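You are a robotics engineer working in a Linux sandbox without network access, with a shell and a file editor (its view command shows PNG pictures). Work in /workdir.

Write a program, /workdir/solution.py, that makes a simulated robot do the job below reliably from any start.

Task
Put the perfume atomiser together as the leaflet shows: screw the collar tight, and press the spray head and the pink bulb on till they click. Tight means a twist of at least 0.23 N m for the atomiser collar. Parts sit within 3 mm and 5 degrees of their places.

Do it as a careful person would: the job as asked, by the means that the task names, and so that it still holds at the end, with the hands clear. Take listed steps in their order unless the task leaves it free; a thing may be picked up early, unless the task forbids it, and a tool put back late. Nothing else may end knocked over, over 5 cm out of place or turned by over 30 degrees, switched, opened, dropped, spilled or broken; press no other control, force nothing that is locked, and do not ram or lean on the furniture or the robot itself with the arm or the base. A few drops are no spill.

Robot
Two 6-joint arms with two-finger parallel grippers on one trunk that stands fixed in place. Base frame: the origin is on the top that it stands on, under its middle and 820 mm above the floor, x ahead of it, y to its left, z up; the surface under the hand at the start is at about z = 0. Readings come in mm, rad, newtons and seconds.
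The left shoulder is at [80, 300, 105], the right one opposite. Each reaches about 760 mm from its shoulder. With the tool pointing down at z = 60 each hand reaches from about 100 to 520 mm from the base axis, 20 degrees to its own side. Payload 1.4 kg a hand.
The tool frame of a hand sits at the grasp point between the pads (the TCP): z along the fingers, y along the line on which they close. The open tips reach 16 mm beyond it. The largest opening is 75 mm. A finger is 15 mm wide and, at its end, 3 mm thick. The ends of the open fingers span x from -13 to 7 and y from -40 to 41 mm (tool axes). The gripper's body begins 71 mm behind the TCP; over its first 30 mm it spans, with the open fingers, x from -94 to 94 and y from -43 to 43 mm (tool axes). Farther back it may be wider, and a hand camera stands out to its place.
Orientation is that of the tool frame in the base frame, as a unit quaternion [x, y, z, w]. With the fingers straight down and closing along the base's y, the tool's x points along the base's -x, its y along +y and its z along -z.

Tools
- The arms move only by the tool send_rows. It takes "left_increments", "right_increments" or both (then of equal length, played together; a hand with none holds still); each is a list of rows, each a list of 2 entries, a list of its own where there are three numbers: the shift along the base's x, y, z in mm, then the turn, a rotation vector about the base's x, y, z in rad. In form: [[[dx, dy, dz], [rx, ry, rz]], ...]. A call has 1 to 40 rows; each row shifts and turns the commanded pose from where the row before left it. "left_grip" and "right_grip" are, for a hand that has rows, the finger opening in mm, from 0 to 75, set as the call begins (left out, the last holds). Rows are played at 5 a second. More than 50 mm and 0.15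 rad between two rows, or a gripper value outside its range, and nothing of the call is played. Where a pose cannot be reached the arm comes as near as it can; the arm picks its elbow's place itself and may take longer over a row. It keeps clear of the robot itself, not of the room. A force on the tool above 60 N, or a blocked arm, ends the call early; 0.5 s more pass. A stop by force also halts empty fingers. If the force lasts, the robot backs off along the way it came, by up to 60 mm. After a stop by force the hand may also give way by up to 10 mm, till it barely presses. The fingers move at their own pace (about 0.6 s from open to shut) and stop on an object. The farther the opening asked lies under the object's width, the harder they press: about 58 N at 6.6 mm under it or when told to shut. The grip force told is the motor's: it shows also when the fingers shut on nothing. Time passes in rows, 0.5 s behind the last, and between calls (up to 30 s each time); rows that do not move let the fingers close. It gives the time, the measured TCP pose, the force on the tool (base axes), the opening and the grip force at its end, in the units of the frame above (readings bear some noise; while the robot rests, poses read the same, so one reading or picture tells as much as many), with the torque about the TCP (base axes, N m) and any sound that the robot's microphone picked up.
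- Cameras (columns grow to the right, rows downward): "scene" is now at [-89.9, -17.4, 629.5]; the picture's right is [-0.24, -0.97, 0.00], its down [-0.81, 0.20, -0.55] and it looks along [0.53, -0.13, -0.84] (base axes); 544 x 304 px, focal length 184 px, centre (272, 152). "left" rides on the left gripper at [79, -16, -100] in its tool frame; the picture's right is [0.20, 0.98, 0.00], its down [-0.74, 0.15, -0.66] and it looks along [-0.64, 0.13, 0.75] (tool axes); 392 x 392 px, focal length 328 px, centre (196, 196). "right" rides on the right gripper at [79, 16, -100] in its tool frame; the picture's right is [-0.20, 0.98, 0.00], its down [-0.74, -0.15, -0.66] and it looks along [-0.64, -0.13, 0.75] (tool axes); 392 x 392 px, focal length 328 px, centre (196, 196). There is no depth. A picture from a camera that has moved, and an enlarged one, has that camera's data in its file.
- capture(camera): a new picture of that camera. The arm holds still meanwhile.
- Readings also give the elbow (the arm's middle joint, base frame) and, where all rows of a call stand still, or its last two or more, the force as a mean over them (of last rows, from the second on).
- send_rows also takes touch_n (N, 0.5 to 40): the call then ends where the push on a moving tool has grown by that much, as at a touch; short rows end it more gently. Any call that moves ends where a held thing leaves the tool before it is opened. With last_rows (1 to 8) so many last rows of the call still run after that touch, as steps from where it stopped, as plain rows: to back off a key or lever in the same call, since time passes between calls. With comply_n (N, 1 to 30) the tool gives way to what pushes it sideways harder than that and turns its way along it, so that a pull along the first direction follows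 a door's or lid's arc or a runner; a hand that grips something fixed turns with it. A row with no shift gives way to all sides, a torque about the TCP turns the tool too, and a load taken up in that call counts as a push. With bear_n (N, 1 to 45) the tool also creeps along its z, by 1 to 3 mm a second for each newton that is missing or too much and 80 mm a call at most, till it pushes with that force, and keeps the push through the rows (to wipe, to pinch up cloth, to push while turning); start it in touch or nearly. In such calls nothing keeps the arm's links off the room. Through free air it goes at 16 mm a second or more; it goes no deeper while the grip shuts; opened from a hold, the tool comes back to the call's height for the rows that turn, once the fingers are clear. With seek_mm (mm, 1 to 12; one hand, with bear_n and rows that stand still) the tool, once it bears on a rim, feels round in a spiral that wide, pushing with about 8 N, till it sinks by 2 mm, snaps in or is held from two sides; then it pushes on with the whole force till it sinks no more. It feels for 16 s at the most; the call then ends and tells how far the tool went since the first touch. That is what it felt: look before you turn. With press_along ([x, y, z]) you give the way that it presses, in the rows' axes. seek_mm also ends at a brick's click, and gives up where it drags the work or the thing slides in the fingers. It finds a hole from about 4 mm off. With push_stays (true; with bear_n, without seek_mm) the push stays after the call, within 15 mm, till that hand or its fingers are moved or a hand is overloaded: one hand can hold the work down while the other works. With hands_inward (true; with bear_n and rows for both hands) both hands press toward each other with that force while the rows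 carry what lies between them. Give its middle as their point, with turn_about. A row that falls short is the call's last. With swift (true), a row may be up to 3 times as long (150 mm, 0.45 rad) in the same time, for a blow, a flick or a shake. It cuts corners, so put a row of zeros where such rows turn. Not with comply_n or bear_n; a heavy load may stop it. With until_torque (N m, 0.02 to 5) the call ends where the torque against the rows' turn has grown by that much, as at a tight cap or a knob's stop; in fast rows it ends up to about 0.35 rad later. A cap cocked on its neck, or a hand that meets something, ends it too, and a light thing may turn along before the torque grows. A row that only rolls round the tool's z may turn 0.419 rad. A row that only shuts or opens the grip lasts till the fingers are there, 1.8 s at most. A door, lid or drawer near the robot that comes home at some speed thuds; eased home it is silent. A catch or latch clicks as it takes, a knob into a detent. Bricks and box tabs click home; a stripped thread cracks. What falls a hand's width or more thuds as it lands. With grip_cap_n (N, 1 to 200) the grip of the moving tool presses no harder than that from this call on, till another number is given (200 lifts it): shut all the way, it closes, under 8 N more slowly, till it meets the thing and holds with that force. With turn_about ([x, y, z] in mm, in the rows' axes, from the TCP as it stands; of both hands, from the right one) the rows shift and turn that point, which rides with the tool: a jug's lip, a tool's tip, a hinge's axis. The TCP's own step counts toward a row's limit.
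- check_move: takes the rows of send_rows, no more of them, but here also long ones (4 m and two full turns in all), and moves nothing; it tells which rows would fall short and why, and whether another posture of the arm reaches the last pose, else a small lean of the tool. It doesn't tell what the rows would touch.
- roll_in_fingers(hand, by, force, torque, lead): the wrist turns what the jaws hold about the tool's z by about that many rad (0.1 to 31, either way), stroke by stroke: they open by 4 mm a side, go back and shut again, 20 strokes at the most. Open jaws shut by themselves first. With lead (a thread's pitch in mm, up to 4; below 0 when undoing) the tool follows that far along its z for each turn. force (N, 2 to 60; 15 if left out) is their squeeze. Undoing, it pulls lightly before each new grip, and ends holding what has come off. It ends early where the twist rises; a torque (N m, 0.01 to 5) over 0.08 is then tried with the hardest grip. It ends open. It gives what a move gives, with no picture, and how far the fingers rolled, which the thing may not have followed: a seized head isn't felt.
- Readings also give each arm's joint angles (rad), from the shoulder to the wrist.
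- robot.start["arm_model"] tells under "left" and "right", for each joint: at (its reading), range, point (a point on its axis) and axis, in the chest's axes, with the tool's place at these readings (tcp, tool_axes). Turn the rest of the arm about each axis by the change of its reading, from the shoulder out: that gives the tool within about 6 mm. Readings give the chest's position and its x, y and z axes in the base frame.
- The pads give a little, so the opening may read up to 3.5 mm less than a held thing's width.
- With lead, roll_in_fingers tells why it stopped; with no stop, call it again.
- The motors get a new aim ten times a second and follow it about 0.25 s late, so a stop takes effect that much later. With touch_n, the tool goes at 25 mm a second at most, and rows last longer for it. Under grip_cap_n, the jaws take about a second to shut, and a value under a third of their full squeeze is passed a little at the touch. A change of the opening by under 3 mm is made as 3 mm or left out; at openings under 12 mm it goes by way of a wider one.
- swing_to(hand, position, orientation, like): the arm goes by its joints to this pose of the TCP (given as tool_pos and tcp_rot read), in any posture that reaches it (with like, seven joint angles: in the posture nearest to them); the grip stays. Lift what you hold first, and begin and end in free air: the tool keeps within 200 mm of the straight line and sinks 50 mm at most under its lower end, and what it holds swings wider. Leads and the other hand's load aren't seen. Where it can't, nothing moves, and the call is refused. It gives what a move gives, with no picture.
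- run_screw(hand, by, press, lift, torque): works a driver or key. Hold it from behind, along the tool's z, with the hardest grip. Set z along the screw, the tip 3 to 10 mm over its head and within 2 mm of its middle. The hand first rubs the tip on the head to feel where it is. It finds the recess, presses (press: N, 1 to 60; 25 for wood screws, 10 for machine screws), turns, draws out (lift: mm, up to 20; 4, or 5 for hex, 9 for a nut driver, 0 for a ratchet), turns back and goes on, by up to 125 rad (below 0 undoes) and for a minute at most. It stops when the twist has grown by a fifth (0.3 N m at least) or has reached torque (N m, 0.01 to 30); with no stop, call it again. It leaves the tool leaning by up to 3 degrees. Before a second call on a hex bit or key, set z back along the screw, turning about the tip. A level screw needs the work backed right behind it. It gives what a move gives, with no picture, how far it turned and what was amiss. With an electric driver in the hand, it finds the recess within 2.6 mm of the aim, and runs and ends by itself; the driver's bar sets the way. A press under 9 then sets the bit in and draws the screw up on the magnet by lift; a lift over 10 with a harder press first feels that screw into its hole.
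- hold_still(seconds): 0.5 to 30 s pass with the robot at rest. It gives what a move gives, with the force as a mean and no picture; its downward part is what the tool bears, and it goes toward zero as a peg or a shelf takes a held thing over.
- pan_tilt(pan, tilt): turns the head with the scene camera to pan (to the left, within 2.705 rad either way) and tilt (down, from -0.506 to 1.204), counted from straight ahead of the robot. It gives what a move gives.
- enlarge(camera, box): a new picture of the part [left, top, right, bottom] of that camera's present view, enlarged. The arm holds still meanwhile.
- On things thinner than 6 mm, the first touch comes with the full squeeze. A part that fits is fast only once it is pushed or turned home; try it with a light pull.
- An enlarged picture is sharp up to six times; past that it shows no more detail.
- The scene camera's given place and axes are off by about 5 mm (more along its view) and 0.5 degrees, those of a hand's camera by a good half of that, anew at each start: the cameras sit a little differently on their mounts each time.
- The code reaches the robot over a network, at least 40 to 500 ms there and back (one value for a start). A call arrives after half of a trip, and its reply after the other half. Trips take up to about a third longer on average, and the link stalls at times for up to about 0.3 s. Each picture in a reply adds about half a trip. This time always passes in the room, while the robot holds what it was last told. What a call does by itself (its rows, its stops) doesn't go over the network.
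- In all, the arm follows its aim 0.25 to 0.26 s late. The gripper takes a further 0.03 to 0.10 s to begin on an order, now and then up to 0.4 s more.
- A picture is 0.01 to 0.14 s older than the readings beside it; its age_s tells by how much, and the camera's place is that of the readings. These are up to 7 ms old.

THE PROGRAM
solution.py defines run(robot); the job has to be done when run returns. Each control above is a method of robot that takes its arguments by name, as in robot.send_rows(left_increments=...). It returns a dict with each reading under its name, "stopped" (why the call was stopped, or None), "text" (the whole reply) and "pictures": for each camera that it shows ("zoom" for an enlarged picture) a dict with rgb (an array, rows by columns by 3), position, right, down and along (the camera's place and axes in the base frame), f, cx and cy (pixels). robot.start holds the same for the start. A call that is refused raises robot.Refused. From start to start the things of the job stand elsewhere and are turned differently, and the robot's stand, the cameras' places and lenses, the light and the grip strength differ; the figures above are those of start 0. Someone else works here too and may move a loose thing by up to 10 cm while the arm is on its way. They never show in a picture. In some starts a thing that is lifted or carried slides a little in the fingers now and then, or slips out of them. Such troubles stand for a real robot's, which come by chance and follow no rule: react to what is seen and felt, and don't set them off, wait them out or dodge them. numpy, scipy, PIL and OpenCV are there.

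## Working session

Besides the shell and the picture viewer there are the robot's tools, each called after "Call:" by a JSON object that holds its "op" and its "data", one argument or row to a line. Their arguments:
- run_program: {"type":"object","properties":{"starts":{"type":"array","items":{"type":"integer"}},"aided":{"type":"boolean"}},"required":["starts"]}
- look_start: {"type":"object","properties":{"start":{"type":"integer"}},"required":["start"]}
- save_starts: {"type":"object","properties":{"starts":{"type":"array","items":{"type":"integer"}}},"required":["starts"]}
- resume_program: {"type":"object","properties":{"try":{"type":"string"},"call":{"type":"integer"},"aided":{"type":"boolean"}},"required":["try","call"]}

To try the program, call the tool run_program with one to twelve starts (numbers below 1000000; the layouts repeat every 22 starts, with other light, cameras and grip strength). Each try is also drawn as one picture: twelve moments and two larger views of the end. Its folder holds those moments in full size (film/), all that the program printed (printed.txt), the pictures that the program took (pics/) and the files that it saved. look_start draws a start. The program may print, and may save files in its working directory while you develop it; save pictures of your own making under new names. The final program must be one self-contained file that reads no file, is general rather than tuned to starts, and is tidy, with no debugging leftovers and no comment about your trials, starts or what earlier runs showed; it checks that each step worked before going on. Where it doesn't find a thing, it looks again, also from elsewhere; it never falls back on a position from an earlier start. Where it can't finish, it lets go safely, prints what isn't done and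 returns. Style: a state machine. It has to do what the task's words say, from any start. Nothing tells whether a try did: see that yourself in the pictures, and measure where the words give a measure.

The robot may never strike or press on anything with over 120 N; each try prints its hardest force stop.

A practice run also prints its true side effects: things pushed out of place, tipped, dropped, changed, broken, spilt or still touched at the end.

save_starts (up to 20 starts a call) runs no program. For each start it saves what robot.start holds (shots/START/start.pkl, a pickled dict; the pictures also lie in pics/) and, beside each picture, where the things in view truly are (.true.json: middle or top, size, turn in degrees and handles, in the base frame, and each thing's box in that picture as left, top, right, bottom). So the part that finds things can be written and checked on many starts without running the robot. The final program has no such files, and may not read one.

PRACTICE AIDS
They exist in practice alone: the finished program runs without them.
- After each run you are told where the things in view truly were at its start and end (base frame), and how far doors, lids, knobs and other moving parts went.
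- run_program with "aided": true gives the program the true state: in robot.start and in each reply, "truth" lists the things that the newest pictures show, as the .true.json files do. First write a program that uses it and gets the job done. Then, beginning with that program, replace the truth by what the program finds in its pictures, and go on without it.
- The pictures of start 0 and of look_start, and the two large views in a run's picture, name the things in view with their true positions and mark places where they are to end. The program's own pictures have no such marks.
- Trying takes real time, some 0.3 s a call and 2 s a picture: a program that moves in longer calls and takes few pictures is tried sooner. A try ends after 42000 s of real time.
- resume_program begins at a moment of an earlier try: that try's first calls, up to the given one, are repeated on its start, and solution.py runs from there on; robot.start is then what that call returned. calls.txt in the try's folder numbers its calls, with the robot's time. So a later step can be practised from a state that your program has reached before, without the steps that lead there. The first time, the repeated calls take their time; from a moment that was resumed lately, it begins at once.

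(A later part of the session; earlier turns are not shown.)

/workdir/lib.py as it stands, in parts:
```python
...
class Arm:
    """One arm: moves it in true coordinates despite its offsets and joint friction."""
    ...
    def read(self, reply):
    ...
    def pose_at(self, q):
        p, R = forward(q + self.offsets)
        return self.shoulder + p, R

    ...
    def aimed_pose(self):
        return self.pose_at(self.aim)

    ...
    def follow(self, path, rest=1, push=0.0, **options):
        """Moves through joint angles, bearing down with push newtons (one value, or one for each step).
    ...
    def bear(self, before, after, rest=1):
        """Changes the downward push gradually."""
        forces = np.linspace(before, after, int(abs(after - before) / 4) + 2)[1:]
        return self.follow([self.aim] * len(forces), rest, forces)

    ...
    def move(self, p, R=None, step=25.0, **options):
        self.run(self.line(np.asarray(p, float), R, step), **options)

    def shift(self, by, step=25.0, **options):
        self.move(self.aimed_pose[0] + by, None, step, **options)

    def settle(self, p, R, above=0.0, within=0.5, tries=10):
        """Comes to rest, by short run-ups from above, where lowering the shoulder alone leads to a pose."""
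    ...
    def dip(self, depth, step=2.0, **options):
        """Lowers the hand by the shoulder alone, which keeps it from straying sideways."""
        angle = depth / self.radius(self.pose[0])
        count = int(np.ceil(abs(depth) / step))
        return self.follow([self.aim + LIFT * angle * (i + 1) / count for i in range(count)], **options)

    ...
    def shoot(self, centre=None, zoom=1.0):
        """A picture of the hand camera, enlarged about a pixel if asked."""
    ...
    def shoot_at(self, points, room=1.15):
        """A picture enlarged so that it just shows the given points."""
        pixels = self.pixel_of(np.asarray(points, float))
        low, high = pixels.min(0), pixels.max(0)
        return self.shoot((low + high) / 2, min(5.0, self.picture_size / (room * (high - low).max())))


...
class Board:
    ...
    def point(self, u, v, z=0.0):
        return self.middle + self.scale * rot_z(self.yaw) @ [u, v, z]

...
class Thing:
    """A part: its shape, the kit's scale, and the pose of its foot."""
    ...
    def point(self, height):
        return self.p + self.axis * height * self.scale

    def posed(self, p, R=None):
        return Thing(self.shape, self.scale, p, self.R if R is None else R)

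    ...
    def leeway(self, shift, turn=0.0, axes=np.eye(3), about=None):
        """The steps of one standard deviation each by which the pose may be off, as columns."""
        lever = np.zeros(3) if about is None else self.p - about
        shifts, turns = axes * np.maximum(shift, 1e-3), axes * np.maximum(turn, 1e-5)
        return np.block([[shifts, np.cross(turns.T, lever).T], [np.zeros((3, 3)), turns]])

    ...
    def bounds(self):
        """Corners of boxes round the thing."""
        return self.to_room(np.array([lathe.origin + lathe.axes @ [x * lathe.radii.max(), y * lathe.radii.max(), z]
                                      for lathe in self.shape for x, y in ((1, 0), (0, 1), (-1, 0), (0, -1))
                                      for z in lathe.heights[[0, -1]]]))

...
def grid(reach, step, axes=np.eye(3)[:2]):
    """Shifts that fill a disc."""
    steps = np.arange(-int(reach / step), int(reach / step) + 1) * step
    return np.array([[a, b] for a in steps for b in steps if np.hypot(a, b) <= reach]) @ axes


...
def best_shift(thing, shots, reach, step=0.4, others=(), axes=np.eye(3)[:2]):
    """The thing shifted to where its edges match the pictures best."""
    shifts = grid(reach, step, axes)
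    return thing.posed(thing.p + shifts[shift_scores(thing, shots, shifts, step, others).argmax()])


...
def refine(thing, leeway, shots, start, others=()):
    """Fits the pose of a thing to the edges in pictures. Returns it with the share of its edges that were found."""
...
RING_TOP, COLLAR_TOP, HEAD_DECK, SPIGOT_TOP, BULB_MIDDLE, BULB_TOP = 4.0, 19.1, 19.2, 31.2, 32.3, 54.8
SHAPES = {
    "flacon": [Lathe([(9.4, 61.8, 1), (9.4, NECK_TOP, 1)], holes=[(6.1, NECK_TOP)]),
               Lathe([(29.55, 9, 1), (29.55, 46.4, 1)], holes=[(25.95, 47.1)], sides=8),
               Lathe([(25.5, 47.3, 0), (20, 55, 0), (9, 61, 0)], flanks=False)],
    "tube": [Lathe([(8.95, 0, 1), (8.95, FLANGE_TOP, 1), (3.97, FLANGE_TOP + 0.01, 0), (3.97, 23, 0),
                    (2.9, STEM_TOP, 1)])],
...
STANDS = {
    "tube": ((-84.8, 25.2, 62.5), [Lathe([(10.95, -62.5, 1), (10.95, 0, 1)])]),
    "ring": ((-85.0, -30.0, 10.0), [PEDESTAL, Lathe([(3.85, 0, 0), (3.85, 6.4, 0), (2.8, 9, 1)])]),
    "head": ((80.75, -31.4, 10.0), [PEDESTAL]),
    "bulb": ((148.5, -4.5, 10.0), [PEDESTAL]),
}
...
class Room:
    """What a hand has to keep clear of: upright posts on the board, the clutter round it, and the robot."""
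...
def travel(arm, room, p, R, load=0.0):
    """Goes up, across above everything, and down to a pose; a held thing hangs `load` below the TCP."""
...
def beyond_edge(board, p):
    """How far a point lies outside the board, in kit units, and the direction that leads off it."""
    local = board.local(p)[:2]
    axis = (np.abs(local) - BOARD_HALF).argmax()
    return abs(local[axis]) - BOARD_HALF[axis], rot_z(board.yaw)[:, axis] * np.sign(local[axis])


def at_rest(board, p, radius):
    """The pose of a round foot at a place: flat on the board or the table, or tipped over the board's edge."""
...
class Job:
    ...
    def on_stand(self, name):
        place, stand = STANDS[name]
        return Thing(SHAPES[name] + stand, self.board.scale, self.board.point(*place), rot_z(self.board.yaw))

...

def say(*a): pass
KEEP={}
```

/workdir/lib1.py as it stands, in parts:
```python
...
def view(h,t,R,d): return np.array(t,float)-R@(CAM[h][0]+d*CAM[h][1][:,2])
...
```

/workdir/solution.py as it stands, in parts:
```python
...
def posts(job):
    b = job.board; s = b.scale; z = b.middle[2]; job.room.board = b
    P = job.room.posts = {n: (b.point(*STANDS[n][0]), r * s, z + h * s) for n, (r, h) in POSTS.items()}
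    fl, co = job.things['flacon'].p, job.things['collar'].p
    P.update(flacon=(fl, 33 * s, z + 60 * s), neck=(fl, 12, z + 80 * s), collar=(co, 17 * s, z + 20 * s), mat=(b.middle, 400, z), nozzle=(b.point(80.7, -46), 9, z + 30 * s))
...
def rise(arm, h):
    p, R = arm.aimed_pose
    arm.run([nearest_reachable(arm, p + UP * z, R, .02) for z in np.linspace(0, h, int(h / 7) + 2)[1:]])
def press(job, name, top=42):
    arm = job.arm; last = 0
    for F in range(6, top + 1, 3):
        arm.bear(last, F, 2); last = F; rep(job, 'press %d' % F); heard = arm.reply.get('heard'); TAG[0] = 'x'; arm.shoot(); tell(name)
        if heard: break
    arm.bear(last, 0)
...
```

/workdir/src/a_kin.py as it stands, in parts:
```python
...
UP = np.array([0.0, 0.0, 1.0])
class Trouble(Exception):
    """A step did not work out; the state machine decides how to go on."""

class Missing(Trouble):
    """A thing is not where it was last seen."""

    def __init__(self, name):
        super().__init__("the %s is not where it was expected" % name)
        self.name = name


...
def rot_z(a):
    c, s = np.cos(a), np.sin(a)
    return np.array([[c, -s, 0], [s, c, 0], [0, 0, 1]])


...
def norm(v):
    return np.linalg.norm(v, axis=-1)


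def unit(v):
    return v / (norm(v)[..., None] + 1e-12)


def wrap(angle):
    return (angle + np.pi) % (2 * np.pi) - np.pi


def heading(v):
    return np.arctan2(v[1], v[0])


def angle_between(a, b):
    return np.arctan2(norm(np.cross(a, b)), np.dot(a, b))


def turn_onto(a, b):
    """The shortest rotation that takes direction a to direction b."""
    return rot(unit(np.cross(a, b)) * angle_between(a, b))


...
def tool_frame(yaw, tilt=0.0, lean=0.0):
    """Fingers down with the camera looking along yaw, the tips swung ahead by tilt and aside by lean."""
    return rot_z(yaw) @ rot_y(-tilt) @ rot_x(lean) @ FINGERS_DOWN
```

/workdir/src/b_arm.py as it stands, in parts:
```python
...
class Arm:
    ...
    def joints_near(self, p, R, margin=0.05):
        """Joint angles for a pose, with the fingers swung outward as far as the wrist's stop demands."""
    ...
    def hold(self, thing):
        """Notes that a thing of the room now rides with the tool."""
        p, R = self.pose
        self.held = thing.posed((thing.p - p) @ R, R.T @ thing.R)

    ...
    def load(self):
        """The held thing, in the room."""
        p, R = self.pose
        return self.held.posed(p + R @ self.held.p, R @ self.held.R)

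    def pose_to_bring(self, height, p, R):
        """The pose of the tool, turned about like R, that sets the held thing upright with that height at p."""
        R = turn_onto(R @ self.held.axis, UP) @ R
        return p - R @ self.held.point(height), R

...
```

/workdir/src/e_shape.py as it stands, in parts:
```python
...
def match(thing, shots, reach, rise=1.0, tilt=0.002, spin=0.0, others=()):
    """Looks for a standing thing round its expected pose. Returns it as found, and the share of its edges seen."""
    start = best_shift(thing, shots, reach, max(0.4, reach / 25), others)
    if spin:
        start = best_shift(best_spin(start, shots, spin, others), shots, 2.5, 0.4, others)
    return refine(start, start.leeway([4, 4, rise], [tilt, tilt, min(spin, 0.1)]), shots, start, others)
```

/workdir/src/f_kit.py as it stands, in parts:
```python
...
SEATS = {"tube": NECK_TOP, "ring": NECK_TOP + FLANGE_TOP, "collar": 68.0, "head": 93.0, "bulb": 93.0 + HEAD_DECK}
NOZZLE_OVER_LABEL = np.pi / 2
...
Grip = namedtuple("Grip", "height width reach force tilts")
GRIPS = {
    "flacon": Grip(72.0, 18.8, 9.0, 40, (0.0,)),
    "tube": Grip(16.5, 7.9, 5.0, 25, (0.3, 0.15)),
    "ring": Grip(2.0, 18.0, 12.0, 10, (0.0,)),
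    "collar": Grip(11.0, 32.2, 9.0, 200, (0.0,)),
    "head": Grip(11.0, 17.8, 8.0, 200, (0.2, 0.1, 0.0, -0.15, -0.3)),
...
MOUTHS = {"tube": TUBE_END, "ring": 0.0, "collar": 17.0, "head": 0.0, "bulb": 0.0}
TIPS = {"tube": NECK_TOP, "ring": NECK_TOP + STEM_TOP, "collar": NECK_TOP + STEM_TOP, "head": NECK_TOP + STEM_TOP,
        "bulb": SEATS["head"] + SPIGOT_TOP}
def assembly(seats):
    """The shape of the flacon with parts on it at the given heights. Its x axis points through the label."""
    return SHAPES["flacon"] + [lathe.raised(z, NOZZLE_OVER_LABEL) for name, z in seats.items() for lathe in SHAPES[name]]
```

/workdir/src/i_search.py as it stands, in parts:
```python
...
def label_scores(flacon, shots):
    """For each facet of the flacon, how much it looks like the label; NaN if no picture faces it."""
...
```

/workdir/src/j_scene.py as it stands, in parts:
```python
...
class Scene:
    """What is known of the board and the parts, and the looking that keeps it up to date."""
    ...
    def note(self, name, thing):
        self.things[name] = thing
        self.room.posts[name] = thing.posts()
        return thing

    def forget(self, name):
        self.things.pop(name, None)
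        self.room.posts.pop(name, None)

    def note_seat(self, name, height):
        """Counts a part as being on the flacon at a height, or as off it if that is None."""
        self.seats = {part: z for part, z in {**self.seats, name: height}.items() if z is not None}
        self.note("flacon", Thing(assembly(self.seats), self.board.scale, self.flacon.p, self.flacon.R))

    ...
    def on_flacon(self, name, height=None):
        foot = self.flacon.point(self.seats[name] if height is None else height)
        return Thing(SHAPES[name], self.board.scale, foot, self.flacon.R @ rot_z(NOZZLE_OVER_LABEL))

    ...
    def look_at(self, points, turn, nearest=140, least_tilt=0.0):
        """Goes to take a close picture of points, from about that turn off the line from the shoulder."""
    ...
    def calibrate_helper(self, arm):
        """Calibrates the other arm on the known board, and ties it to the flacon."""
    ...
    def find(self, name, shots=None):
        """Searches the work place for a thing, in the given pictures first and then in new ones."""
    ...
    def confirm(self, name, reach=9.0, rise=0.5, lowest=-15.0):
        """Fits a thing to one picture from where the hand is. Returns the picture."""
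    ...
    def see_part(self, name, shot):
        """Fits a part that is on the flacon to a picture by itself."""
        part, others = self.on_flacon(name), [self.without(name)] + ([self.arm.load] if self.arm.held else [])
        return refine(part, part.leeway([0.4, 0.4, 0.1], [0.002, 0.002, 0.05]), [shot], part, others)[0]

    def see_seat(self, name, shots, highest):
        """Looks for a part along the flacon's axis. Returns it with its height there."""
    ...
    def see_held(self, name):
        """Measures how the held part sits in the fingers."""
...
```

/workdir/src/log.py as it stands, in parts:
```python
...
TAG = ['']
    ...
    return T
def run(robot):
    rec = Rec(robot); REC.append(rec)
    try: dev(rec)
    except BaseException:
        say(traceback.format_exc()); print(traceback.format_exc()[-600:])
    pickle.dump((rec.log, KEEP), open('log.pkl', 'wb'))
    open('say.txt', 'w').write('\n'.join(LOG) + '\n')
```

```bash
cd /workdir && cat > src/k_1plan.py <<'E'


# ---------------------------------------------------------------- planning

PLAY = 22.0
STROKE, LAST_TWIST = 3.53, 0.44


def grasp_pose(thing, grip, R):
    return thing.point(grip.height) - grip.reach * R[:, 2], R


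def lift_for(name):
    return 72.0 if name == "tube" else 22.0


def head_ease(arm, room, head, R, flacon):
    """How freely a hand that takes the head like R clears the nozzle, and can set it over the label."""
    turn = flacon.R @ rot_z(NOZZLE_OVER_LABEL) @ head.R.T
    p, frame = grasp_pose(head.posed(flacon.point(SEATS["head"]), turn @ head.R), GRIPS["head"], turn @ R)
    return min(40 * (0.7 - abs(heading(-head.R[:, 1] @ R))),
               room.ease(arm, [(p, frame), (p + 28 * UP, frame)], 40.0, ["flacon", "hands"]))


def best_grasp(arm, room, name, thing, flacons):
    """The easiest way to take a part: its ease, the tool's frame, and which of the flacon's poses suits it."""
    grip, best = GRIPS[name], (-np.inf, -np.inf, None, None)
    choices = [(abs(turn) + 2 * rank, turn, tilt)
               for rank, tilt in enumerate(grip.tilts) for turn in np.arange(-1.95, 2, 0.15)]
    for cost, turn, tilt in sorted(choices):
        if 12 - cost < best[0]:
            break
        p, R = grasp_pose(thing, grip, turn_onto(UP, thing.axis) @ tool_frame(arm.outward(thing.p) + turn, tilt))
        ease = room.ease(arm, [(p, R), (p + lift_for(name) * UP, R)], grip.width + PLAY, [name, name + " stand"])
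        flacon = flacons[0]
        if name == "head" and ease - cost > best[0]:
            eases = [head_ease(arm, room, thing, R, flacon) for flacon in flacons]
            ease, flacon = min(ease, max(eases)), flacons[int(np.argmax(eases))]
        best = max(best, (ease - cost, ease, R, flacon), key=lambda entry: entry[0])
    return best[1:]


def twist_poses(flacon, bearing):
    """Poses for the last twist. Left hand: above, holding. Right hand: standing off, gripping, turned."""
    R = tool_frame(bearing, 1.0)
    holding = flacon.p + 38 * UP - 10 * R[:, 2]
    gripping, turned = [(flacon.point(SEATS["collar"] + 10) - 9 * frame[:, 2], frame)
                        for frame in (tool_frame(bearing + k * LAST_TWIST / 2, -0.62) for k in (1, -1))]
    standing_off = (gripping[0] - 39 * gripping[1][:, 2], gripping[1])
    return [(holding + 60 * UP, R), (holding, R)], [standing_off, gripping, turned]


def best_twist(right, left, room, flacon):
    """The ease and the bearing of the easiest way for both hands to take the flacon."""
    gone, best = ["flacon", "tube", "ring", "collar", "hands"], (-np.inf, -np.inf, None)
    for aside in sorted(np.arange(-0.5, 0.51, 0.05), key=abs):
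        if 12 - 8 * abs(aside) < best[0]:
            break
        bearing = right.outward(flacon.p) - 2.0 + aside
        left_poses, right_poses = twist_poses(flacon, bearing)
        ease = min(room.ease(left, left_poses, 75.0, gone), room.ease(right, right_poses, 52.0, gone))
        best = max(best, (ease - 8 * abs(aside), ease, bearing), key=lambda entry: entry[0])
    return best[1:]


def facings(arm, flacon, bearing):
    """The flacon turned so that a pair of facets lies along a bearing; label toward the arm first."""
    yaws = sorted(bearing + np.arange(8) * np.pi / 4, key=lambda yaw: -abs(wrap(yaw - arm.outward(flacon.p))))
    return [flacon.posed(flacon.p, rot_z(yaw)) for yaw in yaws]


def work_pose(scene, left, p, need):
    """The flacon at a place, turned for the last steps; None if the work left is not that easy there."""
    right, room = scene.arm, copy.copy(scene.room)
    flacon = Thing(assembly({"tube": SEATS["tube"], "collar": SEATS["collar"]}), scene.board.scale, p)
    room.posts = {**room.posts, "flacon": np.vstack([flacon.posts(), [*p[:2], 22, flacon.point(TIPS["bulb"])[2]]])}
    strokes = [(flacon.point(z), tool_frame(right.outward(p) + turn))
               for z, turn in ((134, STROKE / 2), (102, 0.0), (102, -STROKE / 2))]
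    if room.ease(right, strokes, 52.0, ["flacon", "tube", "hands"]) < need:
        return None
    ease, bearing = best_twist(right, left, room, flacon)
    choices = facings(right, flacon, bearing)
    for name in SEATS:
        if ease >= need and name in scene.things:
            ease, _, chosen = best_grasp(right, room, name, scene.things[name], choices)
            choices = [chosen] if name == "head" else choices
    return choices[0] if ease >= need else None


def best_work_pose(scene, left):
    """Where the flacon should stand: where it is if that will do, else near by with a free straight way there."""
    flacon, board, arm = scene.flacon, scene.board, scene.arm
    out = beyond_edge(board, flacon.p)[0]
    stays = angle_between(flacon.axis, UP) < 0.05 and (out < -20 or out > 33) and 245 < arm.radius(flacon.p) < 375
    spots = []
    for p in flacon.p + grid(280, 14):
        out, radius = beyond_edge(board, p)[0], arm.radius(p)
        if (out < -32 or out > 45) and 258 < radius < 360:
            way = np.linspace(flacon.p, p, 30) * [1, 1, 0] + UP * board.middle[2]
            gaps = scene.room.gaps(way, ["flacon"]) - 33 * board.scale
            if gaps.min() >= min(8.0, gaps[0] - 0.5) and gaps[-1] > 14:
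                spots.append((norm(p - flacon.p) + 150 * (out > 0) + max(0, radius - 330), at_rest(board, p, 26)[0]))
    spots = [p for _, p in sorted(spots, key=lambda spot: spot[0])]
    for need, places in ((4, [flacon.p] * stays), (9, spots), (4, spots), (0.5, [flacon.p] * stays + spots)):
        for p in places:
            pose = work_pose(scene, left, p, need)
            if pose:
                return pose
    raise Trouble("there is no place to work on the flacon")
E
sed -i 's/\[flacon.p\] \* stays/[flacon.p] * int(stays)/g' src/k_1plan.py
cat > src/k_2job.py <<'E'


# --------------------------------------------------------------------- job

TIGHT = 0.45
HARDEST_PRESS = 44.0
TRIES = 4

# For each attempt to enter: how far the height felt by touch counts against the one seen, and a step along the view.
PROBES = ((0, 0), (1, 0), (0.5, 1.5), (0.5, -1.5), (0.5, 0), (0.5, 3), (0.5, -3))

# The state to go on from when a state has run into trouble.
FALLBACK = {"enter": "take", "seat": "check", "push_home": "check", "twist": "face", "steady": "face"}


class Job:
    """The state machine. Each state is a method that returns the name of the next state."""

    def __init__(self, robot):
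        self.right, self.left = Arm(robot, "right"), Arm(robot, "left")
        self.room = Room([self.right, self.left])
        self.scene = Scene(self.right, self.room)
        self.parts = list(SEATS)
        self.carrying = False
        self.clicked, self.tight = False, False
        self.push, self.strokes = 10.0, 0
        self.lost, self.resume = None, None
        self.bearing = None
        self.troubles = Counter()

    @property
    def part(self):
        """The part that is next to be fitted."""
        return self.parts[0]

    # ------------------------------------------------------------- skills

    def grasp(self, thing, grip, R, within=0.7):
        """Closes the right hand on a thing that it hovers over."""
        arm = self.right
        p, R = grasp_pose(thing, grip, R)
        arm.move(p + 6 * UP, R, step=10)
        arm.settle(p, R, within=within)
        arm.grip(0, grip.force)
        arm.hold(thing)
        rep(arm, 'gripped')  #D
        if not -4.5 < arm.opening - grip.width * thing.scale < 1.5:
            raise Trouble("the fingers did not close on the part")

    def release(self, opening, height=26.0):
        self.right.grip(min(75.0, opening))
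        self.right.held, self.carrying = None, False
        self.right.rise(height)

    def hover(self, thing, grip, R):
        """Brings the open right hand over a thing."""
        self.right.grip(grip.width + PLAY)
        p = grasp_pose(thing, grip, R)[0]
        travel(self.right, self.room, *self.right.pose_at(self.right.joints_near(p + 32 * UP, R)))

    def park(self, arm):
        side = np.sign(arm.shoulder[1])
        travel(arm, self.room, arm.shoulder + [170, 130 * side, 70], tool_frame(0.65 * side, 0.25))

    def carry_flacon(self, goal):
        """Moves the flacon, low over the board, by its neck or its collar."""
        arm, scene = self.right, self.scene
        turn = wrap(heading(goal.R[:, 0]) - heading(scene.flacon.R[:, 0]))
        grip = GRIPS["flacon"]
        if "collar" in scene.seats:
            grip = GRIPS["collar"]._replace(height=scene.seats["collar"] + GRIPS["collar"].height)
        yaw = (arm.outward(scene.flacon.p) + arm.outward(goal.p) - turn) / 2

        def ease(R):
            poses = [grasp_pose(scene.flacon, grip, turn_onto(UP, scene.flacon.axis) @ R),
                     grasp_pose(goal, grip, rot_z(turn) @ R)]
            return self.room.ease(arm, poses + [(p + 20 * UP, R) for p, R in poses], grip.width + PLAY, ["flacon"])

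        R = max((tool_frame(yaw + aside, tilt) for tilt in (0, 0.15, 0.3) for aside in (0, 0.7, -0.7, 1.4, -1.4)), key=ease)
        say('carry', scene.flacon.p, 'to', goal.p, 'turn', turn, 'ease', ease(R))  #D
        start = turn_onto(UP, scene.flacon.axis) @ R
        self.hover(scene.flacon, grip, start)
        scene.confirm("flacon")
        self.grasp(scene.flacon, grip, start, within=1.0)
        level = scene.board.middle[2] + 9
        arm.shift(UP * (level - scene.flacon.p[2]), step=4)
        p, R = arm.pose_to_bring(0, goal.p, rot_z(turn) @ R)
        arm.turn(arm.held.p, turn / 2)
        arm.move(p + UP * (level - goal.p[2]), R, step=8)
        arm.move(p - 1.5 * UP, R, step=2)
        scene.note("flacon", scene.flacon.posed(np.r_[arm.load.p[:2], goal.p[2]], goal.R))
        self.release(grip.width + PLAY)
        scene.confirm("flacon")
        tell('flacon')  #D

    def line_up(self, R, felt, weight, step):
        """Hovers with the held part's mouth just over the tip that it has to pass. Returns the tip's height as seen."""
        arm, scene, name = self.right, self.scene, self.part
        bearer = {"tube": None, "bulb": "head"}.get(name, "tube")
        goal = None
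        for _ in range(4):
            shot = scene.confirm("flacon", 9.0 if goal is None else 4.0, 1.5, 66.0 if "collar" in scene.seats else 46.0)
            tip = scene.flacon.point(TIPS[name])
            if bearer:
                tip = scene.see_part(bearer, shot).point(TIPS[name] - SEATS[bearer])
            seen, sight = tip[2], tip - shot.place
            tip = tip + unit(sight * [1, 1, 0]) * step
            if felt is not None:
                tip = tip + sight * weight * np.clip(felt - seen, -3, 3) / sight[2]
            if goal is not None and norm((tip - goal)[:2]) < 0.7:
                break
            p, R = arm.pose_to_bring(MOUTHS[name], tip, R)
            if goal is None:
                arm.move(np.r_[p[:2], arm.aimed_pose[0][2]], R, step=8)
                arm.move(p + 7 * UP, R, step=5)
            arm.settle(p, R, above=4.5)
            goal = tip
        return seen

    def press(self):
        """Presses down harder and harder until the part clicks, or slides in the fingers."""
        arm, force = self.right, 0.0
        deepest = self.scene.flacon.point(SEATS[self.part])[2] - 5
        while not self.heard_click() and force < HARDEST_PRESS and arm.load.p[2] > deepest:
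            arm.bear(force, force + 4, rest=2)
            force += 4
            rep(arm, 'press %d' % force)  #D
        arm.bear(force, 0)

    def heard_click(self):
        self.clicked = self.clicked or any("snap" in sound or "click" in sound for sound in self.right.sounds)
        return self.clicked

    def next_part(self):
        self.parts.pop(0)
        self.clicked = False
        self.right.sounds.clear()
        return "make_room" if self.parts else "finish"

    # ------------------------------------------------------------- states

    def survey(self):
        scene = self.scene
        shots = scene.survey()
        for name in STANDS:
            scene.note(name, scene.on_stand(name))
        scene.find("collar", shots)
        scene.find("flacon", shots)
        return "make_room"

    def search(self):
        self.scene.find(self.lost)
        self.lost = None
        return "make_room" if self.resume == "take" and not self.carrying else self.resume

    def make_room(self):
        """Sees to it that the flacon stands where the rest of the work can be done."""
        flacon = self.scene.flacon
        goal = best_work_pose(self.scene, self.left)
        if self.part != "head" or best_grasp(self.right, self.room, "head", self.scene.things["head"], [flacon])[0] > 2:
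            goal = goal.posed(goal.p, rot_z(heading(flacon.R[:, 0])))
        if norm(goal.p - flacon.p) > 1 or norm(goal.R[:, 0] - flacon.R[:, 0]) > 0.1:
            self.carry_flacon(goal)
        return "take"

    def take(self):
        arm, scene, name = self.right, self.scene, self.part
        if not self.carrying:
            ease, R, _ = best_grasp(arm, self.room, name, scene.things[name], [scene.flacon])
            say('grasp', name, 'ease', ease, 'z', R[:, 2], 'x', R[:, 0])  #D
            if ease < -2:
                raise Trouble("the %s cannot be reached" % name)
            self.hover(scene.things[name], GRIPS[name], R)
            scene.confirm(name)
            thing = scene.things[name]
            self.grasp(Thing(SHAPES[name], thing.scale, thing.p, thing.R), GRIPS[name], R)
            self.carrying = True
            scene.forget(name)
            arm.shift(UP * lift_for(name), step=5)
        scene.see_held(name)
        return "enter"

    def enter(self):
        """Sets the held part's mouth over its tip, and feels whether it goes on."""
        arm, scene, name = self.right, self.scene, self.part
        felt, hanging = None, max(0.0, MOUTHS[name])
        for weight, step in PROBES:
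            flacon = scene.flacon
            outward = arm.outward(flacon.p)
            frames = [tool_frame(outward + turn) for turn in (0, 0.5, -0.5, 1, -1, 1.5, -1.5)]
            if name == "collar":
                frames = [tool_frame(outward + STROKE / 2)]
            if name == "head":
                frames = [flacon.R @ rot_z(NOZZLE_OVER_LABEL) @ arm.held.R.T]
            poses = [arm.pose_to_bring(MOUTHS[name], flacon.point(TIPS[name] + hanging + 11), R) for R in frames]
            p, R = max(poses, key=lambda pose: self.room.ease(arm, [pose], arm.opening, ["flacon"]))
            if felt is None:
                travel(arm, self.room, p, R)
            else:
                arm.move(p, R, step=5)
            scene.see_held(name)
            seen = self.line_up(R, felt, weight, step)
            arm.dip(10.5)
            rep(arm, 'dipped'); say('   depth', seen - arm.load.point(MOUTHS[name])[2])  #D
            if 1.2 < seen - arm.load.point(MOUTHS[name])[2] < 4.2:
                arm.bear(0, 6, rest=2)
            felt = arm.load.point(MOUTHS[name])[2]
            TAG[0] = 'dip'; arm.shoot_at(scene.flacon.bounds(66), 1.6); say('ENTRY', name, weight, step, 'depth', seen - felt); tell(name, 'tube')  #D
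            if seen - felt >= 4.2:
                return "seat"
            arm.dip(-10.5)
        raise Trouble("the %s does not go on" % name)

    def seat(self):
        """Takes the part down to its place and lets go of it; the collar is kept for the first stroke."""
        arm, scene, name = self.right, self.scene, self.part
        self.carrying = False
        if name in ("head", "bulb"):
            self.press()
        else:
            above = {"tube": 2.0, "ring": 6.0, "collar": 7.0}[name]
            arm.move(*arm.pose_to_bring(0, scene.flacon.point(SEATS[name] + above), arm.aimed_pose[1]), step=3)
            rep(arm, 'down')  #D
        scene.note_seat(name, max(SEATS[name], (arm.load.p - scene.flacon.p)[2] / scene.board.scale))
        if name == "collar":
            return "screw"
        self.release(GRIPS[name].width + PLAY)
        return "check"

    def check(self):
        """Looks whether the part sits where it should."""
        scene, name = self.scene, self.part
        scene.note_seat(name, scene.seats.get(name, SEATS[name]))
        self.hover(scene.on_flacon(name), GRIPS[name], tool_frame(self.right.outward(scene.flacon.p), 0.3))
        shot = scene.confirm("flacon", lowest=46.0)
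        part, height = scene.see_seat(name, [shot], 30.0)
        tell(name, 'flacon')  #D
        scene.note_seat(name, height)
        if name == "collar" and height < SEATS[name] + 13:
            return "screw"
        if name in ("head", "bulb") and height < SEATS[name] + 11 and not self.clicked:
            return "push_home"
        if height > SEATS[name] + 2.5:
            scene.note_seat(name, None)
            scene.note(name, part)
            self.count_trouble("seat", "the %s does not sit in its place" % name)
            return "take"
        scene.note_seat(name, SEATS[name])
        return self.next_part()

    def push_home(self):
        """Presses on the part's top with the fingertips, which cannot slide."""
        arm, scene, name = self.right, self.scene, self.part
        self.count_trouble("push_home", "the %s does not click" % name)
        grip = Grip(HEAD_DECK + 6, 8.0, 12.0, 200, ()) if name == "head" else GRIPS[name]
        part = scene.on_flacon(name)
        R = arm.pose_at(arm.joints_near(part.point(grip.height + 22), tool_frame(arm.outward(part.p))))[1]
        self.grasp(part, grip, R)
        self.press()
        self.release(grip.width + PLAY)
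        return "check"

    def screw(self):
        """One stroke on the collar. Bearing down keeps the flacon still until the collar meets its seat."""
        arm, scene = self.right, self.scene
        if not arm.held:
            self.grasp(scene.on_flacon("collar"), GRIPS["collar"],
                       tool_frame(arm.outward(scene.flacon.p) + STROKE / 2), within=1.0)
        scene.see_held("collar")
        before = scene.flacon
        arm.bear(0, self.push, rest=0)
        arm.turn(arm.held.p, -STROKE, push=self.push)
        rep(arm, 'stroke')  #D
        arm.bear(self.push, 0)
        arm.grip(50)
        arm.held = None
        arm.turn(np.zeros(3), STROKE, step=0.14)
        shot = scene.confirm("flacon")
        height = scene.see_seat("collar", [shot], 22.0)[1]
        scene.note_seat("collar", height)
        turned = angle_between(before.R[:, 0], scene.flacon.R[:, 0])
        say('STROKE', self.strokes, 'height', height, 'turned', turned, 'push', self.push); tell('collar', 'flacon')  #D
        self.strokes += 1
        if turned > 0.12 and (height < SEATS["collar"] + 1.2 or self.push >= 22):
            return "face"
        if turned > 0.12:
            self.push += 4
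        if self.strokes % 15 == 0:
            self.count_trouble("screw", "the collar does not run down")
        return "screw"

    def face(self):
        """Finds the label, and turns the flacon to suit the left hand and the spray head."""
        scene = self.scene
        for _ in range(3):
            TAG[0] = 'label'  #D
            shots = [scene.look_at(scene.flacon.bounds(), turn, least_tilt=0.15) for turn in (1.5, 0.0, -1.5)]
            scores = np.full(8, np.nan)
            for shot in shots:
                found, share = match(scene.flacon, [shot], 6, spin=SPINS["flacon"])
                if share < SEEN:
                    raise Missing("flacon")
                scores = np.fmax(scores, label_scores(scene.note("flacon", found), [shot]))
                KEEP.setdefault('label', {})[shot.call] = (found.p, found.R, found.scale)  #D
            ranks = np.argsort(-np.nan_to_num(scores))
            say('LABEL', scores, 'yaw %.0f' % np.degrees(wrap(heading(found.R[:, 0]) + ranks[0] * np.pi / 4 + np.pi / 2))); tell('flacon')  #D
            if scores[ranks[0]] > max(0.8, 2 * scores[ranks[1]]):
                scene.note("flacon", found.posed(found.p, found.R @ rot_z(ranks[0] * np.pi / 4)))
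                goal = best_work_pose(scene, self.left)
                if norm(goal.p - scene.flacon.p) > 1 or norm(goal.R[:, 0] - scene.flacon.R[:, 0]) > 0.1:
                    self.carry_flacon(goal)
                return "make_room" if self.tight else "steady"
            self.carry_flacon(found.posed(found.p, rot_z(-3 * np.pi / 4) @ found.R))
        raise Trouble("the flacon's label was not found")

    def steady(self):
        """The left hand takes hold of the flacon."""
        left, scene = self.left, self.scene
        self.park(self.right)
        scene.calibrate_helper(left)
        ease, self.bearing = best_twist(self.right, left, self.room, scene.flacon)
        above, (p, R) = twist_poses(scene.flacon, self.bearing)[0]
        travel(left, self.room, *above)
        TAG[0] = 'left hover'  #D
        flacon, shots = scene.flacon, [left.shoot()]
        found, share = refine(flacon, flacon.leeway(4.0), shots, best_shift(flacon, shots, 10, 0.5, axes=shots[0].axes.T[:2]))
        say('left hover', ease, found.p - flacon.p, share)  #D
        if share < 0.3:
            raise Missing("flacon")
        p = p + found.p - flacon.p
        left.move(p + 26 * UP, R, step=10)
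        left.settle(p + 24 * UP, R, within=1.2)
        left.move(p, R, step=4)
        left.grip(0, 35)
        rep(left, 'left grip'); left.shoot(); tell('flacon')  #D
        if not 54 < left.opening / flacon.scale < 66:
            raise Trouble("the left hand did not get hold of the flacon")
        return "twist"

    def twist(self):
        """Tightens the collar against the left hand until both wrists feel the twist."""
        arm, left, scene = self.right, self.left, self.scene
        arm.grip(52)
        travel(arm, self.room, *twist_poses(scene.flacon, self.bearing)[1][0])
        scene.confirm("flacon", lowest=46.0)
        p, R = twist_poses(scene.flacon, self.bearing)[1][1]
        for _ in range(16):
            arm.move(p, R, step=8)
            arm.settle(p, R, within=1.0)
            arm.grip(0)
            arm.hold(scene.on_flacon("collar"))
            for _ in range(8):
                arm.turn(arm.held.p, -LAST_TWIST / 8, step=0.04)
                left.read(arm.reply)
                say('TWIST', arm.torque[2], left.torque[2], arm.opening, arm.force)  #D
                self.tight = min(arm.torque[2], -left.torque[2]) > 0.3 and arm.torque[2] - left.torque[2] > 2 * TIGHT
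                if self.tight:
                    break
            arm.turn(arm.held.p, 0.04)
            arm.grip(52)
            arm.held = None
            if self.tight:
                TAG[0] = 'x'; arm.shoot(); tell('flacon', 'collar')  #D
                self.clear_hands()
                scene.note_seat("collar", SEATS["collar"])
                return self.next_part()
        raise Trouble("the collar does not get tight")

    def finish(self):
        self.park(self.right)
        print("The atomiser is put together.")
        return "done"

    # ----------------------------------------------------------- troubles

    def clear_hands(self):
        """Lets go of all but a carried part, and takes the hands away from the flacon."""
        arm, left = self.right, self.left
        arm.follow([arm.aim])
        if not self.carrying:
            arm.grip(min(75.0, arm.opening + 20))
            arm.held = None
        if left.pose[0][2] < 120:
            if norm(arm.pose[0] - left.pose[0]) < 80:
                arm.shift(-38 * arm.pose[1][:, 2], step=10)
            self.park(arm)
            left.grip(75)
            left.shift(80 * UP, step=10)
        if norm((left.pose[0] - self.scene.board.middle)[:2]) < 400 if self.scene.board else False:
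            self.park(left)

    def count_trouble(self, state, reason):
        self.troubles[state, len(self.parts)] += 1
        if self.troubles[state, len(self.parts)] > TRIES:
            raise GiveUp(reason)

    def recover(self, state, trouble):
        """Brings the hands into a known state after trouble. Returns the state to go on with."""
        arm, scene = self.right, self.scene
        say('TROUBLE', state, self.parts[:1], repr(trouble), traceback.format_exc()[-700:] if not isinstance(trouble, Missing) else '')  #D
        self.count_trouble(state, str(trouble))
        if state != "search":
            self.resume = FALLBACK.get(state, state)
        if self.carrying and arm.grip(0, GRIPS[self.part].force) < GRIPS[self.part].width * scene.board.scale - 5:
            self.carrying, self.lost, self.resume = False, self.part, "take"
        elif isinstance(trouble, Missing):
            self.lost = trouble.name
            if self.lost != "flacon":
                scene.note_seat(self.lost, None)
                self.resume = "take"
        self.clear_hands()
        return "search" if self.lost else self.resume

    def give_up(self, reason):
        print("Not finished: %s. Still to be fitted: %s." % (reason, ", ".join(self.parts) or "nothing"))
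        self.clear_hands()
        self.park(self.right)


def run(robot):
    job, state = Job(robot), "survey"
    job, state = dev_start(job, state)  #D
    while state != "done":
        try:
            dev_state(job, state)  #D
            try:
                state = getattr(job, state)()
            except (Trouble, robot.Refused) as trouble:
                state = job.recover(state, trouble)
        except (GiveUp, Trouble, robot.Refused) as reason:
            say('GIVE UP', traceback.format_exc()[-700:])  #D
            return job.give_up(reason)
E
python3 - <<'E'
def sub(f,a,b,n=1):
    s=open(f).read(); assert a in s,(f,a); open(f,'w').write(s.replace(a,b,n))
sub('/workdir/src/a_kin.py','''class Missing(Trouble):''','''class GiveUp(Exception):
    """The job cannot be finished."""


class Missing(Trouble):''')
E
cat > devlib.py <<'E'
def rep(a, what):
    say(what, 'tcp', a.pose[0], 'off', a.pose[0] - a.aimed_pose[0], 'F', a.force, 'T', a.torque, 'open', a.opening)
def tell(*names):
    for e in REC[0].log[::-1][:3]:
        if e[2].get('truth'):
            T = {t['name']: t for t in e[2]['truth']}
            say('   truth', *['%s %s y%d t%d z%s;' % (n, [int(x) for x in t['centre'][:2]], t['yaw'], t['tilt'], [int(x) for x in t['foot_top_z']]) for n in dict.fromkeys(names) for k, t in T.items() if k == TRUE[n]])
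            return
TRUE = dict(flacon='cut glass flacon', tube='dip tube', ring='sealing ring', collar='atomiser collar', head='spray head', bulb='atomiser bulb', board='atomiser parts board')
class Pk(pickle.Pickler):
    def persistent_id(s, o):
        if o is REC[0]: return 'robot'
        if isinstance(o, type) and globals().get(o.__name__) is o and o.__name__ in ('Job', 'Arm', 'Room', 'Board', 'Thing', 'Lathe', 'Scene', 'Grip'): return o.__name__
        if isinstance(o, dict) and 'pictures' in o: return 'reply'
class Up(pickle.Unpickler):
    def persistent_load(s, n): return REC[0] if n == 'robot' else REC[0].start if n == 'reply' else globals()[n]
import io, time as _time
T0 = _time.time()
def dev_state(job, state):
    n = len(REC[0].log) - 1
    say('STATE', state, job.parts[:1], 'call', n + BASE[0], 't %.0f' % job.right.reply['t'], 'real %.0f' % (_time.time() - T0), 'cpu %.0f' % _time.process_time())
    b = io.BytesIO(); Pk(b).dump((job, state)); KEEP.setdefault('cp', {})[n + BASE[0]] = b.getvalue()
    if STOP and (state, job.parts[0] if job.parts else '') == STOP: raise KeyboardInterrupt
BASE = [0]
def dev_start(make, state):
    if not RESUME: return make(), state
    BASE[0] = RESUME[1]
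    job, state = Up(io.BytesIO(pickle.load(open('/workdir/runs/%s/log.pkl' % RESUME[0], 'rb'))[1]['cp'][RESUME[1]])).load()
    for k, v in dict(DEFAULTS).items(): job.__dict__.setdefault(k, v)
    job.troubles.clear()
    return job, state
DEFAULTS = {}
def dev(robot): real_run(robot)
E
cat > build.py <<'E'
"""build.py [final] | [RUN CALL] [stop=state,part]"""
import sys,glob,re
src=''.join(open(f).read() for f in sorted(glob.glob('src/[a-k]_*.py')))
open('lib.py','w').write(src+'\ndef say(*a): pass\ndef tell(*a): pass\ndef rep(*a): pass\nKEEP={}\nTAG=[""]\n')
A=sys.argv[1:]
if A[:1]==['final']:
    out=''.join(l for l in src.splitlines(True) if not l.rstrip().endswith('#D'))
else:
    stop=[tuple(a[5:].split(',')) for a in A if a.startswith('stop=')]; extra=[a for a in A if a.endswith('.py')]; A=[a for a in A if not a.startswith('stop=') and not a.endswith('.py')]
    src=src.replace('def run(robot):','def real_run(robot):').replace('job, state = Job(robot), "survey"','job, state = (lambda: Job(robot)), "survey"')
    out=src+open('src/log.py').read()+open('devlib.py').read()+'RESUME=%r\nSTOP=%r\n'%((A[0],int(A[1])) if A else None, stop[0] if stop else None)+''.join(open(e).read() for e in extra)
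open('solution.py','w').write(out)
compile(out,'solution.py','exec')
E
python3 build.py && python3 -m pyflakes solution.py 2>&1 | head
```

```text
python3.13: No module named pyflakes
```

Call:
{"op": "run_program", "data": {
  "starts": [2,3],
  "aided": true
}}

```text
start 2: the program ran to its end; ended at 1127 s after 420 calls; force stops 0; side effects: none; picture: runs/033_start2/film.png
truly, at the start (base frame, mm): cut glass flacon middle [343.0, -34.0, 43.0], turned 150.0 degrees; atomiser collar middle [254.0, -235.0, 12.0], turned 2.0 degrees; atomiser bulb middle [351.0, -366.0, 41.0], turned -80.0 degrees; roller heater lid middle [459.0, 280.0, 95.0], turned to -0.0 degrees (shut 0.0, open 95.0); roller heater middle [459.0, 280.0, 29.0], turned -80.0 degrees; roller heater switch middle [403.0, 194.0, 22.0], turned to -0.0 degrees (shut 0.0, open 50.0); atomiser parts board middle [331.0, -214.0, 30.0], turned -80.0 degrees; hot roller middle [279.0, 356.0, 24.0], turned 100.0 degrees; hair dryer cord middle [482.0, 432.0, 49.0]; hair dryer middle [270.0, 263.0, 30.0], turned -80.0 degrees; roller heater cord middle [562.0, 373.0, 76.0]; curling wand cord middle [585.0, -370.0, 43.0]; toothbrush charger middle [588.0, -322.0, 11.0], turned -80.0 degrees; rechargeable cell middle [443.0, -480.0, 2.0], turned -60.0 degrees; ultrasonic cleaner lid middle [399.0, 518.0, 93.0], turned to -0.0 degrees (shut 0.0, open 100.0); roller heater plug middle [579.0, 366.0, 254.0], turned -80.0 degrees
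truly, at the end (base frame, mm): cut glass flacon middle [191.0, -195.0, 34.0], turned 117.0 degrees; dip tube middle [190.0, -195.0, 58.0], turned -102.0 degrees; sealing ring middle [190.0, -195.0, 79.0], turned 90.0 degrees; atomiser collar middle [191.0, -195.0, 74.0], turned 57.0 degrees; atomiser bulb middle [352.0, -366.0, 41.0], turned -80.0 degrees; roller heater lid middle [459.0, 280.0, 95.0], turned to -0.0 degrees (shut 0.0, open 95.0); roller heater middle [459.0, 280.0, 29.0], turned -80.0 degrees; roller heater switch middle [403.0, 194.0, 22.0], turned to -0.0 degrees (shut 0.0, open 50.0); hot roller middle [279.0, 356.0, 24.0], turned 100.0 degrees; hair dryer cord middle [482.0, 432.0, 49.0]; curling wand switch middle [339.0, -496.0, 38.0], turned to -0.0 degrees (shut 0.0, open 50.0); hair dryer middle [270.0, 263.0, 30.0], turned -80.0 degrees; roller heater cord middle [562.0, 373.0, 76.0]; ultrasonic cleaner lid middle [399.0, 518.0, 93.0], turned to -0.0 degrees (shut 0.0, open 100.0); roller heater plug middle [579.0, 366.0, 254.0], turned -80.0 degrees; curling wand middle [360.0, -594.0, 12.0], turned -80.0 degrees
truly, parts that move: roller heater lid turns from 0 (shut) to 95 (open) degrees: -0 at the start, -0 to -0 on the way, -0 at the end; roller heater switch turns from 0 (shut) to 50 (open) degrees: -0 at the start, -0 to -0 on the way, -0 at the end; ultrasonic cleaner lid turns from 0 (shut) to 100 (open) degrees: -0 at the start, -0 to -0 on the way, -0 at the end; curling wand switch turns from 0 (shut) to 50 (open) degrees: -0 at the start, -0 to -0 on the way, -0 at the end; hair dryer switch turns from 0 (shut) to 50 (open) degrees: -0 at the start, -0 to -0 on the way, -0 at the end; cleaner start button slides from 0 (shut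) to 3 (open) mm: -0 at the start, -0 to -0 on the way, -0 at the end; wax heat dial turns from 0 (shut) to 140 (open) degrees: 0 at the start, 0 to 0 on the way, 0 at the end; nail lamp button slides from 0 (shut) to 3 (open) mm: -0 at the start, -0 to -0 on the way, -0 at the end
Not finished: the flacon is not where it was expected. Still to be fitted: collar, head, bulb.

start 3: the program ran to its end; ended at 297 s after 162 calls; force stops 0; side effects: none; picture: runs/033_start3/film.png
truly, at the start (base frame, mm): cut glass flacon middle [288.0, -25.0, 41.0], turned -153.0 degrees; atomiser collar middle [227.0, -268.0, 16.0], turned 90.0 degrees; spray head middle [257.0, -318.0, 32.0], turned -97.0 degrees; atomiser bulb middle [282.0, -388.0, 44.0], turned -97.0 degrees; hair dryer switch middle [380.0, 267.0, 46.0], turned to -0.0 degrees (shut 0.0, open 50.0); hot roller middle [391.0, 323.0, 29.0], turned 86.0 degrees; hair dryer middle [361.0, 235.0, 35.0], turned -94.0 degrees; nail lamp button middle [537.0, -283.0, 108.0], slid to -0.0 (shut 0.0, open 3.0); atomiser parts board middle [304.0, -244.0, 33.0], turned -97.0 degrees; cleaner start button middle [471.0, 408.0, 24.0], slid to -0.0 (shut 0.0, open 3.0); roller heater lid middle [548.0, 208.0, 100.0], turned to -0.0 degrees (shut 0.0, open 95.0); nail lamp middle [520.0, -226.0, 51.0], turned -94.0 degrees; roller heater middle [549.0, 208.0, 34.0], turned -94.0 degrees; toothbrush charger middle [533.0, -408.0, 16.0], turned -94.0 degrees; curling wand cord middle [520.0, -453.0, 48.0]; hair dryer cord middle [606.0, 350.0, 54.0]
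truly, at the end (base frame, mm): cut glass flacon middle [270.0, -89.0, 45.0], turned -153.0 degrees; dip tube middle [270.0, -89.0, 68.0], turned -77.0 degrees; sealing ring middle [271.0, -90.0, 88.0], turned -37.0 degrees; atomiser collar middle [226.0, -268.0, 16.0], turned 90.0 degrees; spray head middle [255.0, -318.0, 32.0], turned -97.0 degrees; atomiser bulb middle [280.0, -389.0, 44.0], turned -97.0 degrees; hair dryer switch middle [380.0, 267.0, 46.0], turned to -0.0 degrees (shut 0.0, open 50.0); hot roller middle [391.0, 323.0, 29.0], turned 86.0 degrees; hair dryer middle [361.0, 235.0, 35.0], turned -94.0 degrees; curling wand switch middle [250.0, -519.0, 43.0], turned to -0.0 degrees (shut 0.0, open 50.0); cleaner start button middle [471.0, 408.0, 24.0], slid to -0.0 (shut 0.0, open 3.0); roller heater lid middle [548.0, 208.0, 100.0], turned to -0.0 degrees (shut 0.0, open 95.0); roller heater middle [549.0, 208.0, 34.0], turned -94.0 degrees; curling wand middle [249.0, -619.0, 17.0], turned -94.0 degrees; hair dryer cord middle [606.0, 350.0, 54.0]; ultrasonic cleaner middle [542.0, 454.0, 46.0], turned -94.0 degrees
truly, parts that move: hair dryer switch turns from 0 (shut) to 50 (open) degrees: -0 at the start, -0 to -0 on the way, -0 at the end; nail lamp button slides from 0 (shut) to 3 (open) mm: -0 at the start, -0 to -0 on the way, -0 at the end; cleaner start button slides from 0 (shut) to 3 (open) mm: -0 at the start, -0 to -0 on the way, -0 at the end; roller heater lid turns from 0 (shut) to 95 (open) degrees: -0 at the start, -0 to -0 on the way, -0 at the end; curling wand switch turns from 0 (shut) to 50 (open) degrees: -0 at the start, -0 to -0 on the way, -0 at the end; roller heater switch turns from 0 (shut) to 50 (open) degrees: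 -0 at the start, -0 to -0 on the way, -0 at the end; wax heat dial turns from 0 (shut) to 140 (open) degrees: 0 at the start, 0 to 0 on the way, 0 at the end; wide middle drawer slides from 0 (shut) to 240 (open) mm: 0 at the start, 0 to 0 on the way, 0 at the end
Not finished: a pose is out of reach. Still to be fitted: ring, collar, head, bulb.
    ~~~~~~~~~~~~~~~~^^
  File "solution.py", line 1838, in clear_hands
    left.shift(80 * UP, step=10)
    ~~~~~~~~~~^^^^^^^^^^^^^^^^^^
  File "solution.py", line 312, in shift
    self.move(self.aimed_pose[0] + by, None, step, **options)
    ~~~~~~~~~^^^^^^^^^^^^^^^^^^^^^^^^^^^^^^^^^^^^^^^^^^^^^^^^
  File "solution.py", line 309, in move
    self.run(self.line(np.asarray(p, float), R, step), **options)
    ~~~~~~~~^^^^^^^^^^^^^^^^^^^^^^^^^^^^^^^^^^^^^^^^^^^^^^^^^^^^^
  File "solution.py", line 304, in run
    raise Trouble("a pose is out of reach")
<run_path>.Trouble: a pose is out of reach
```

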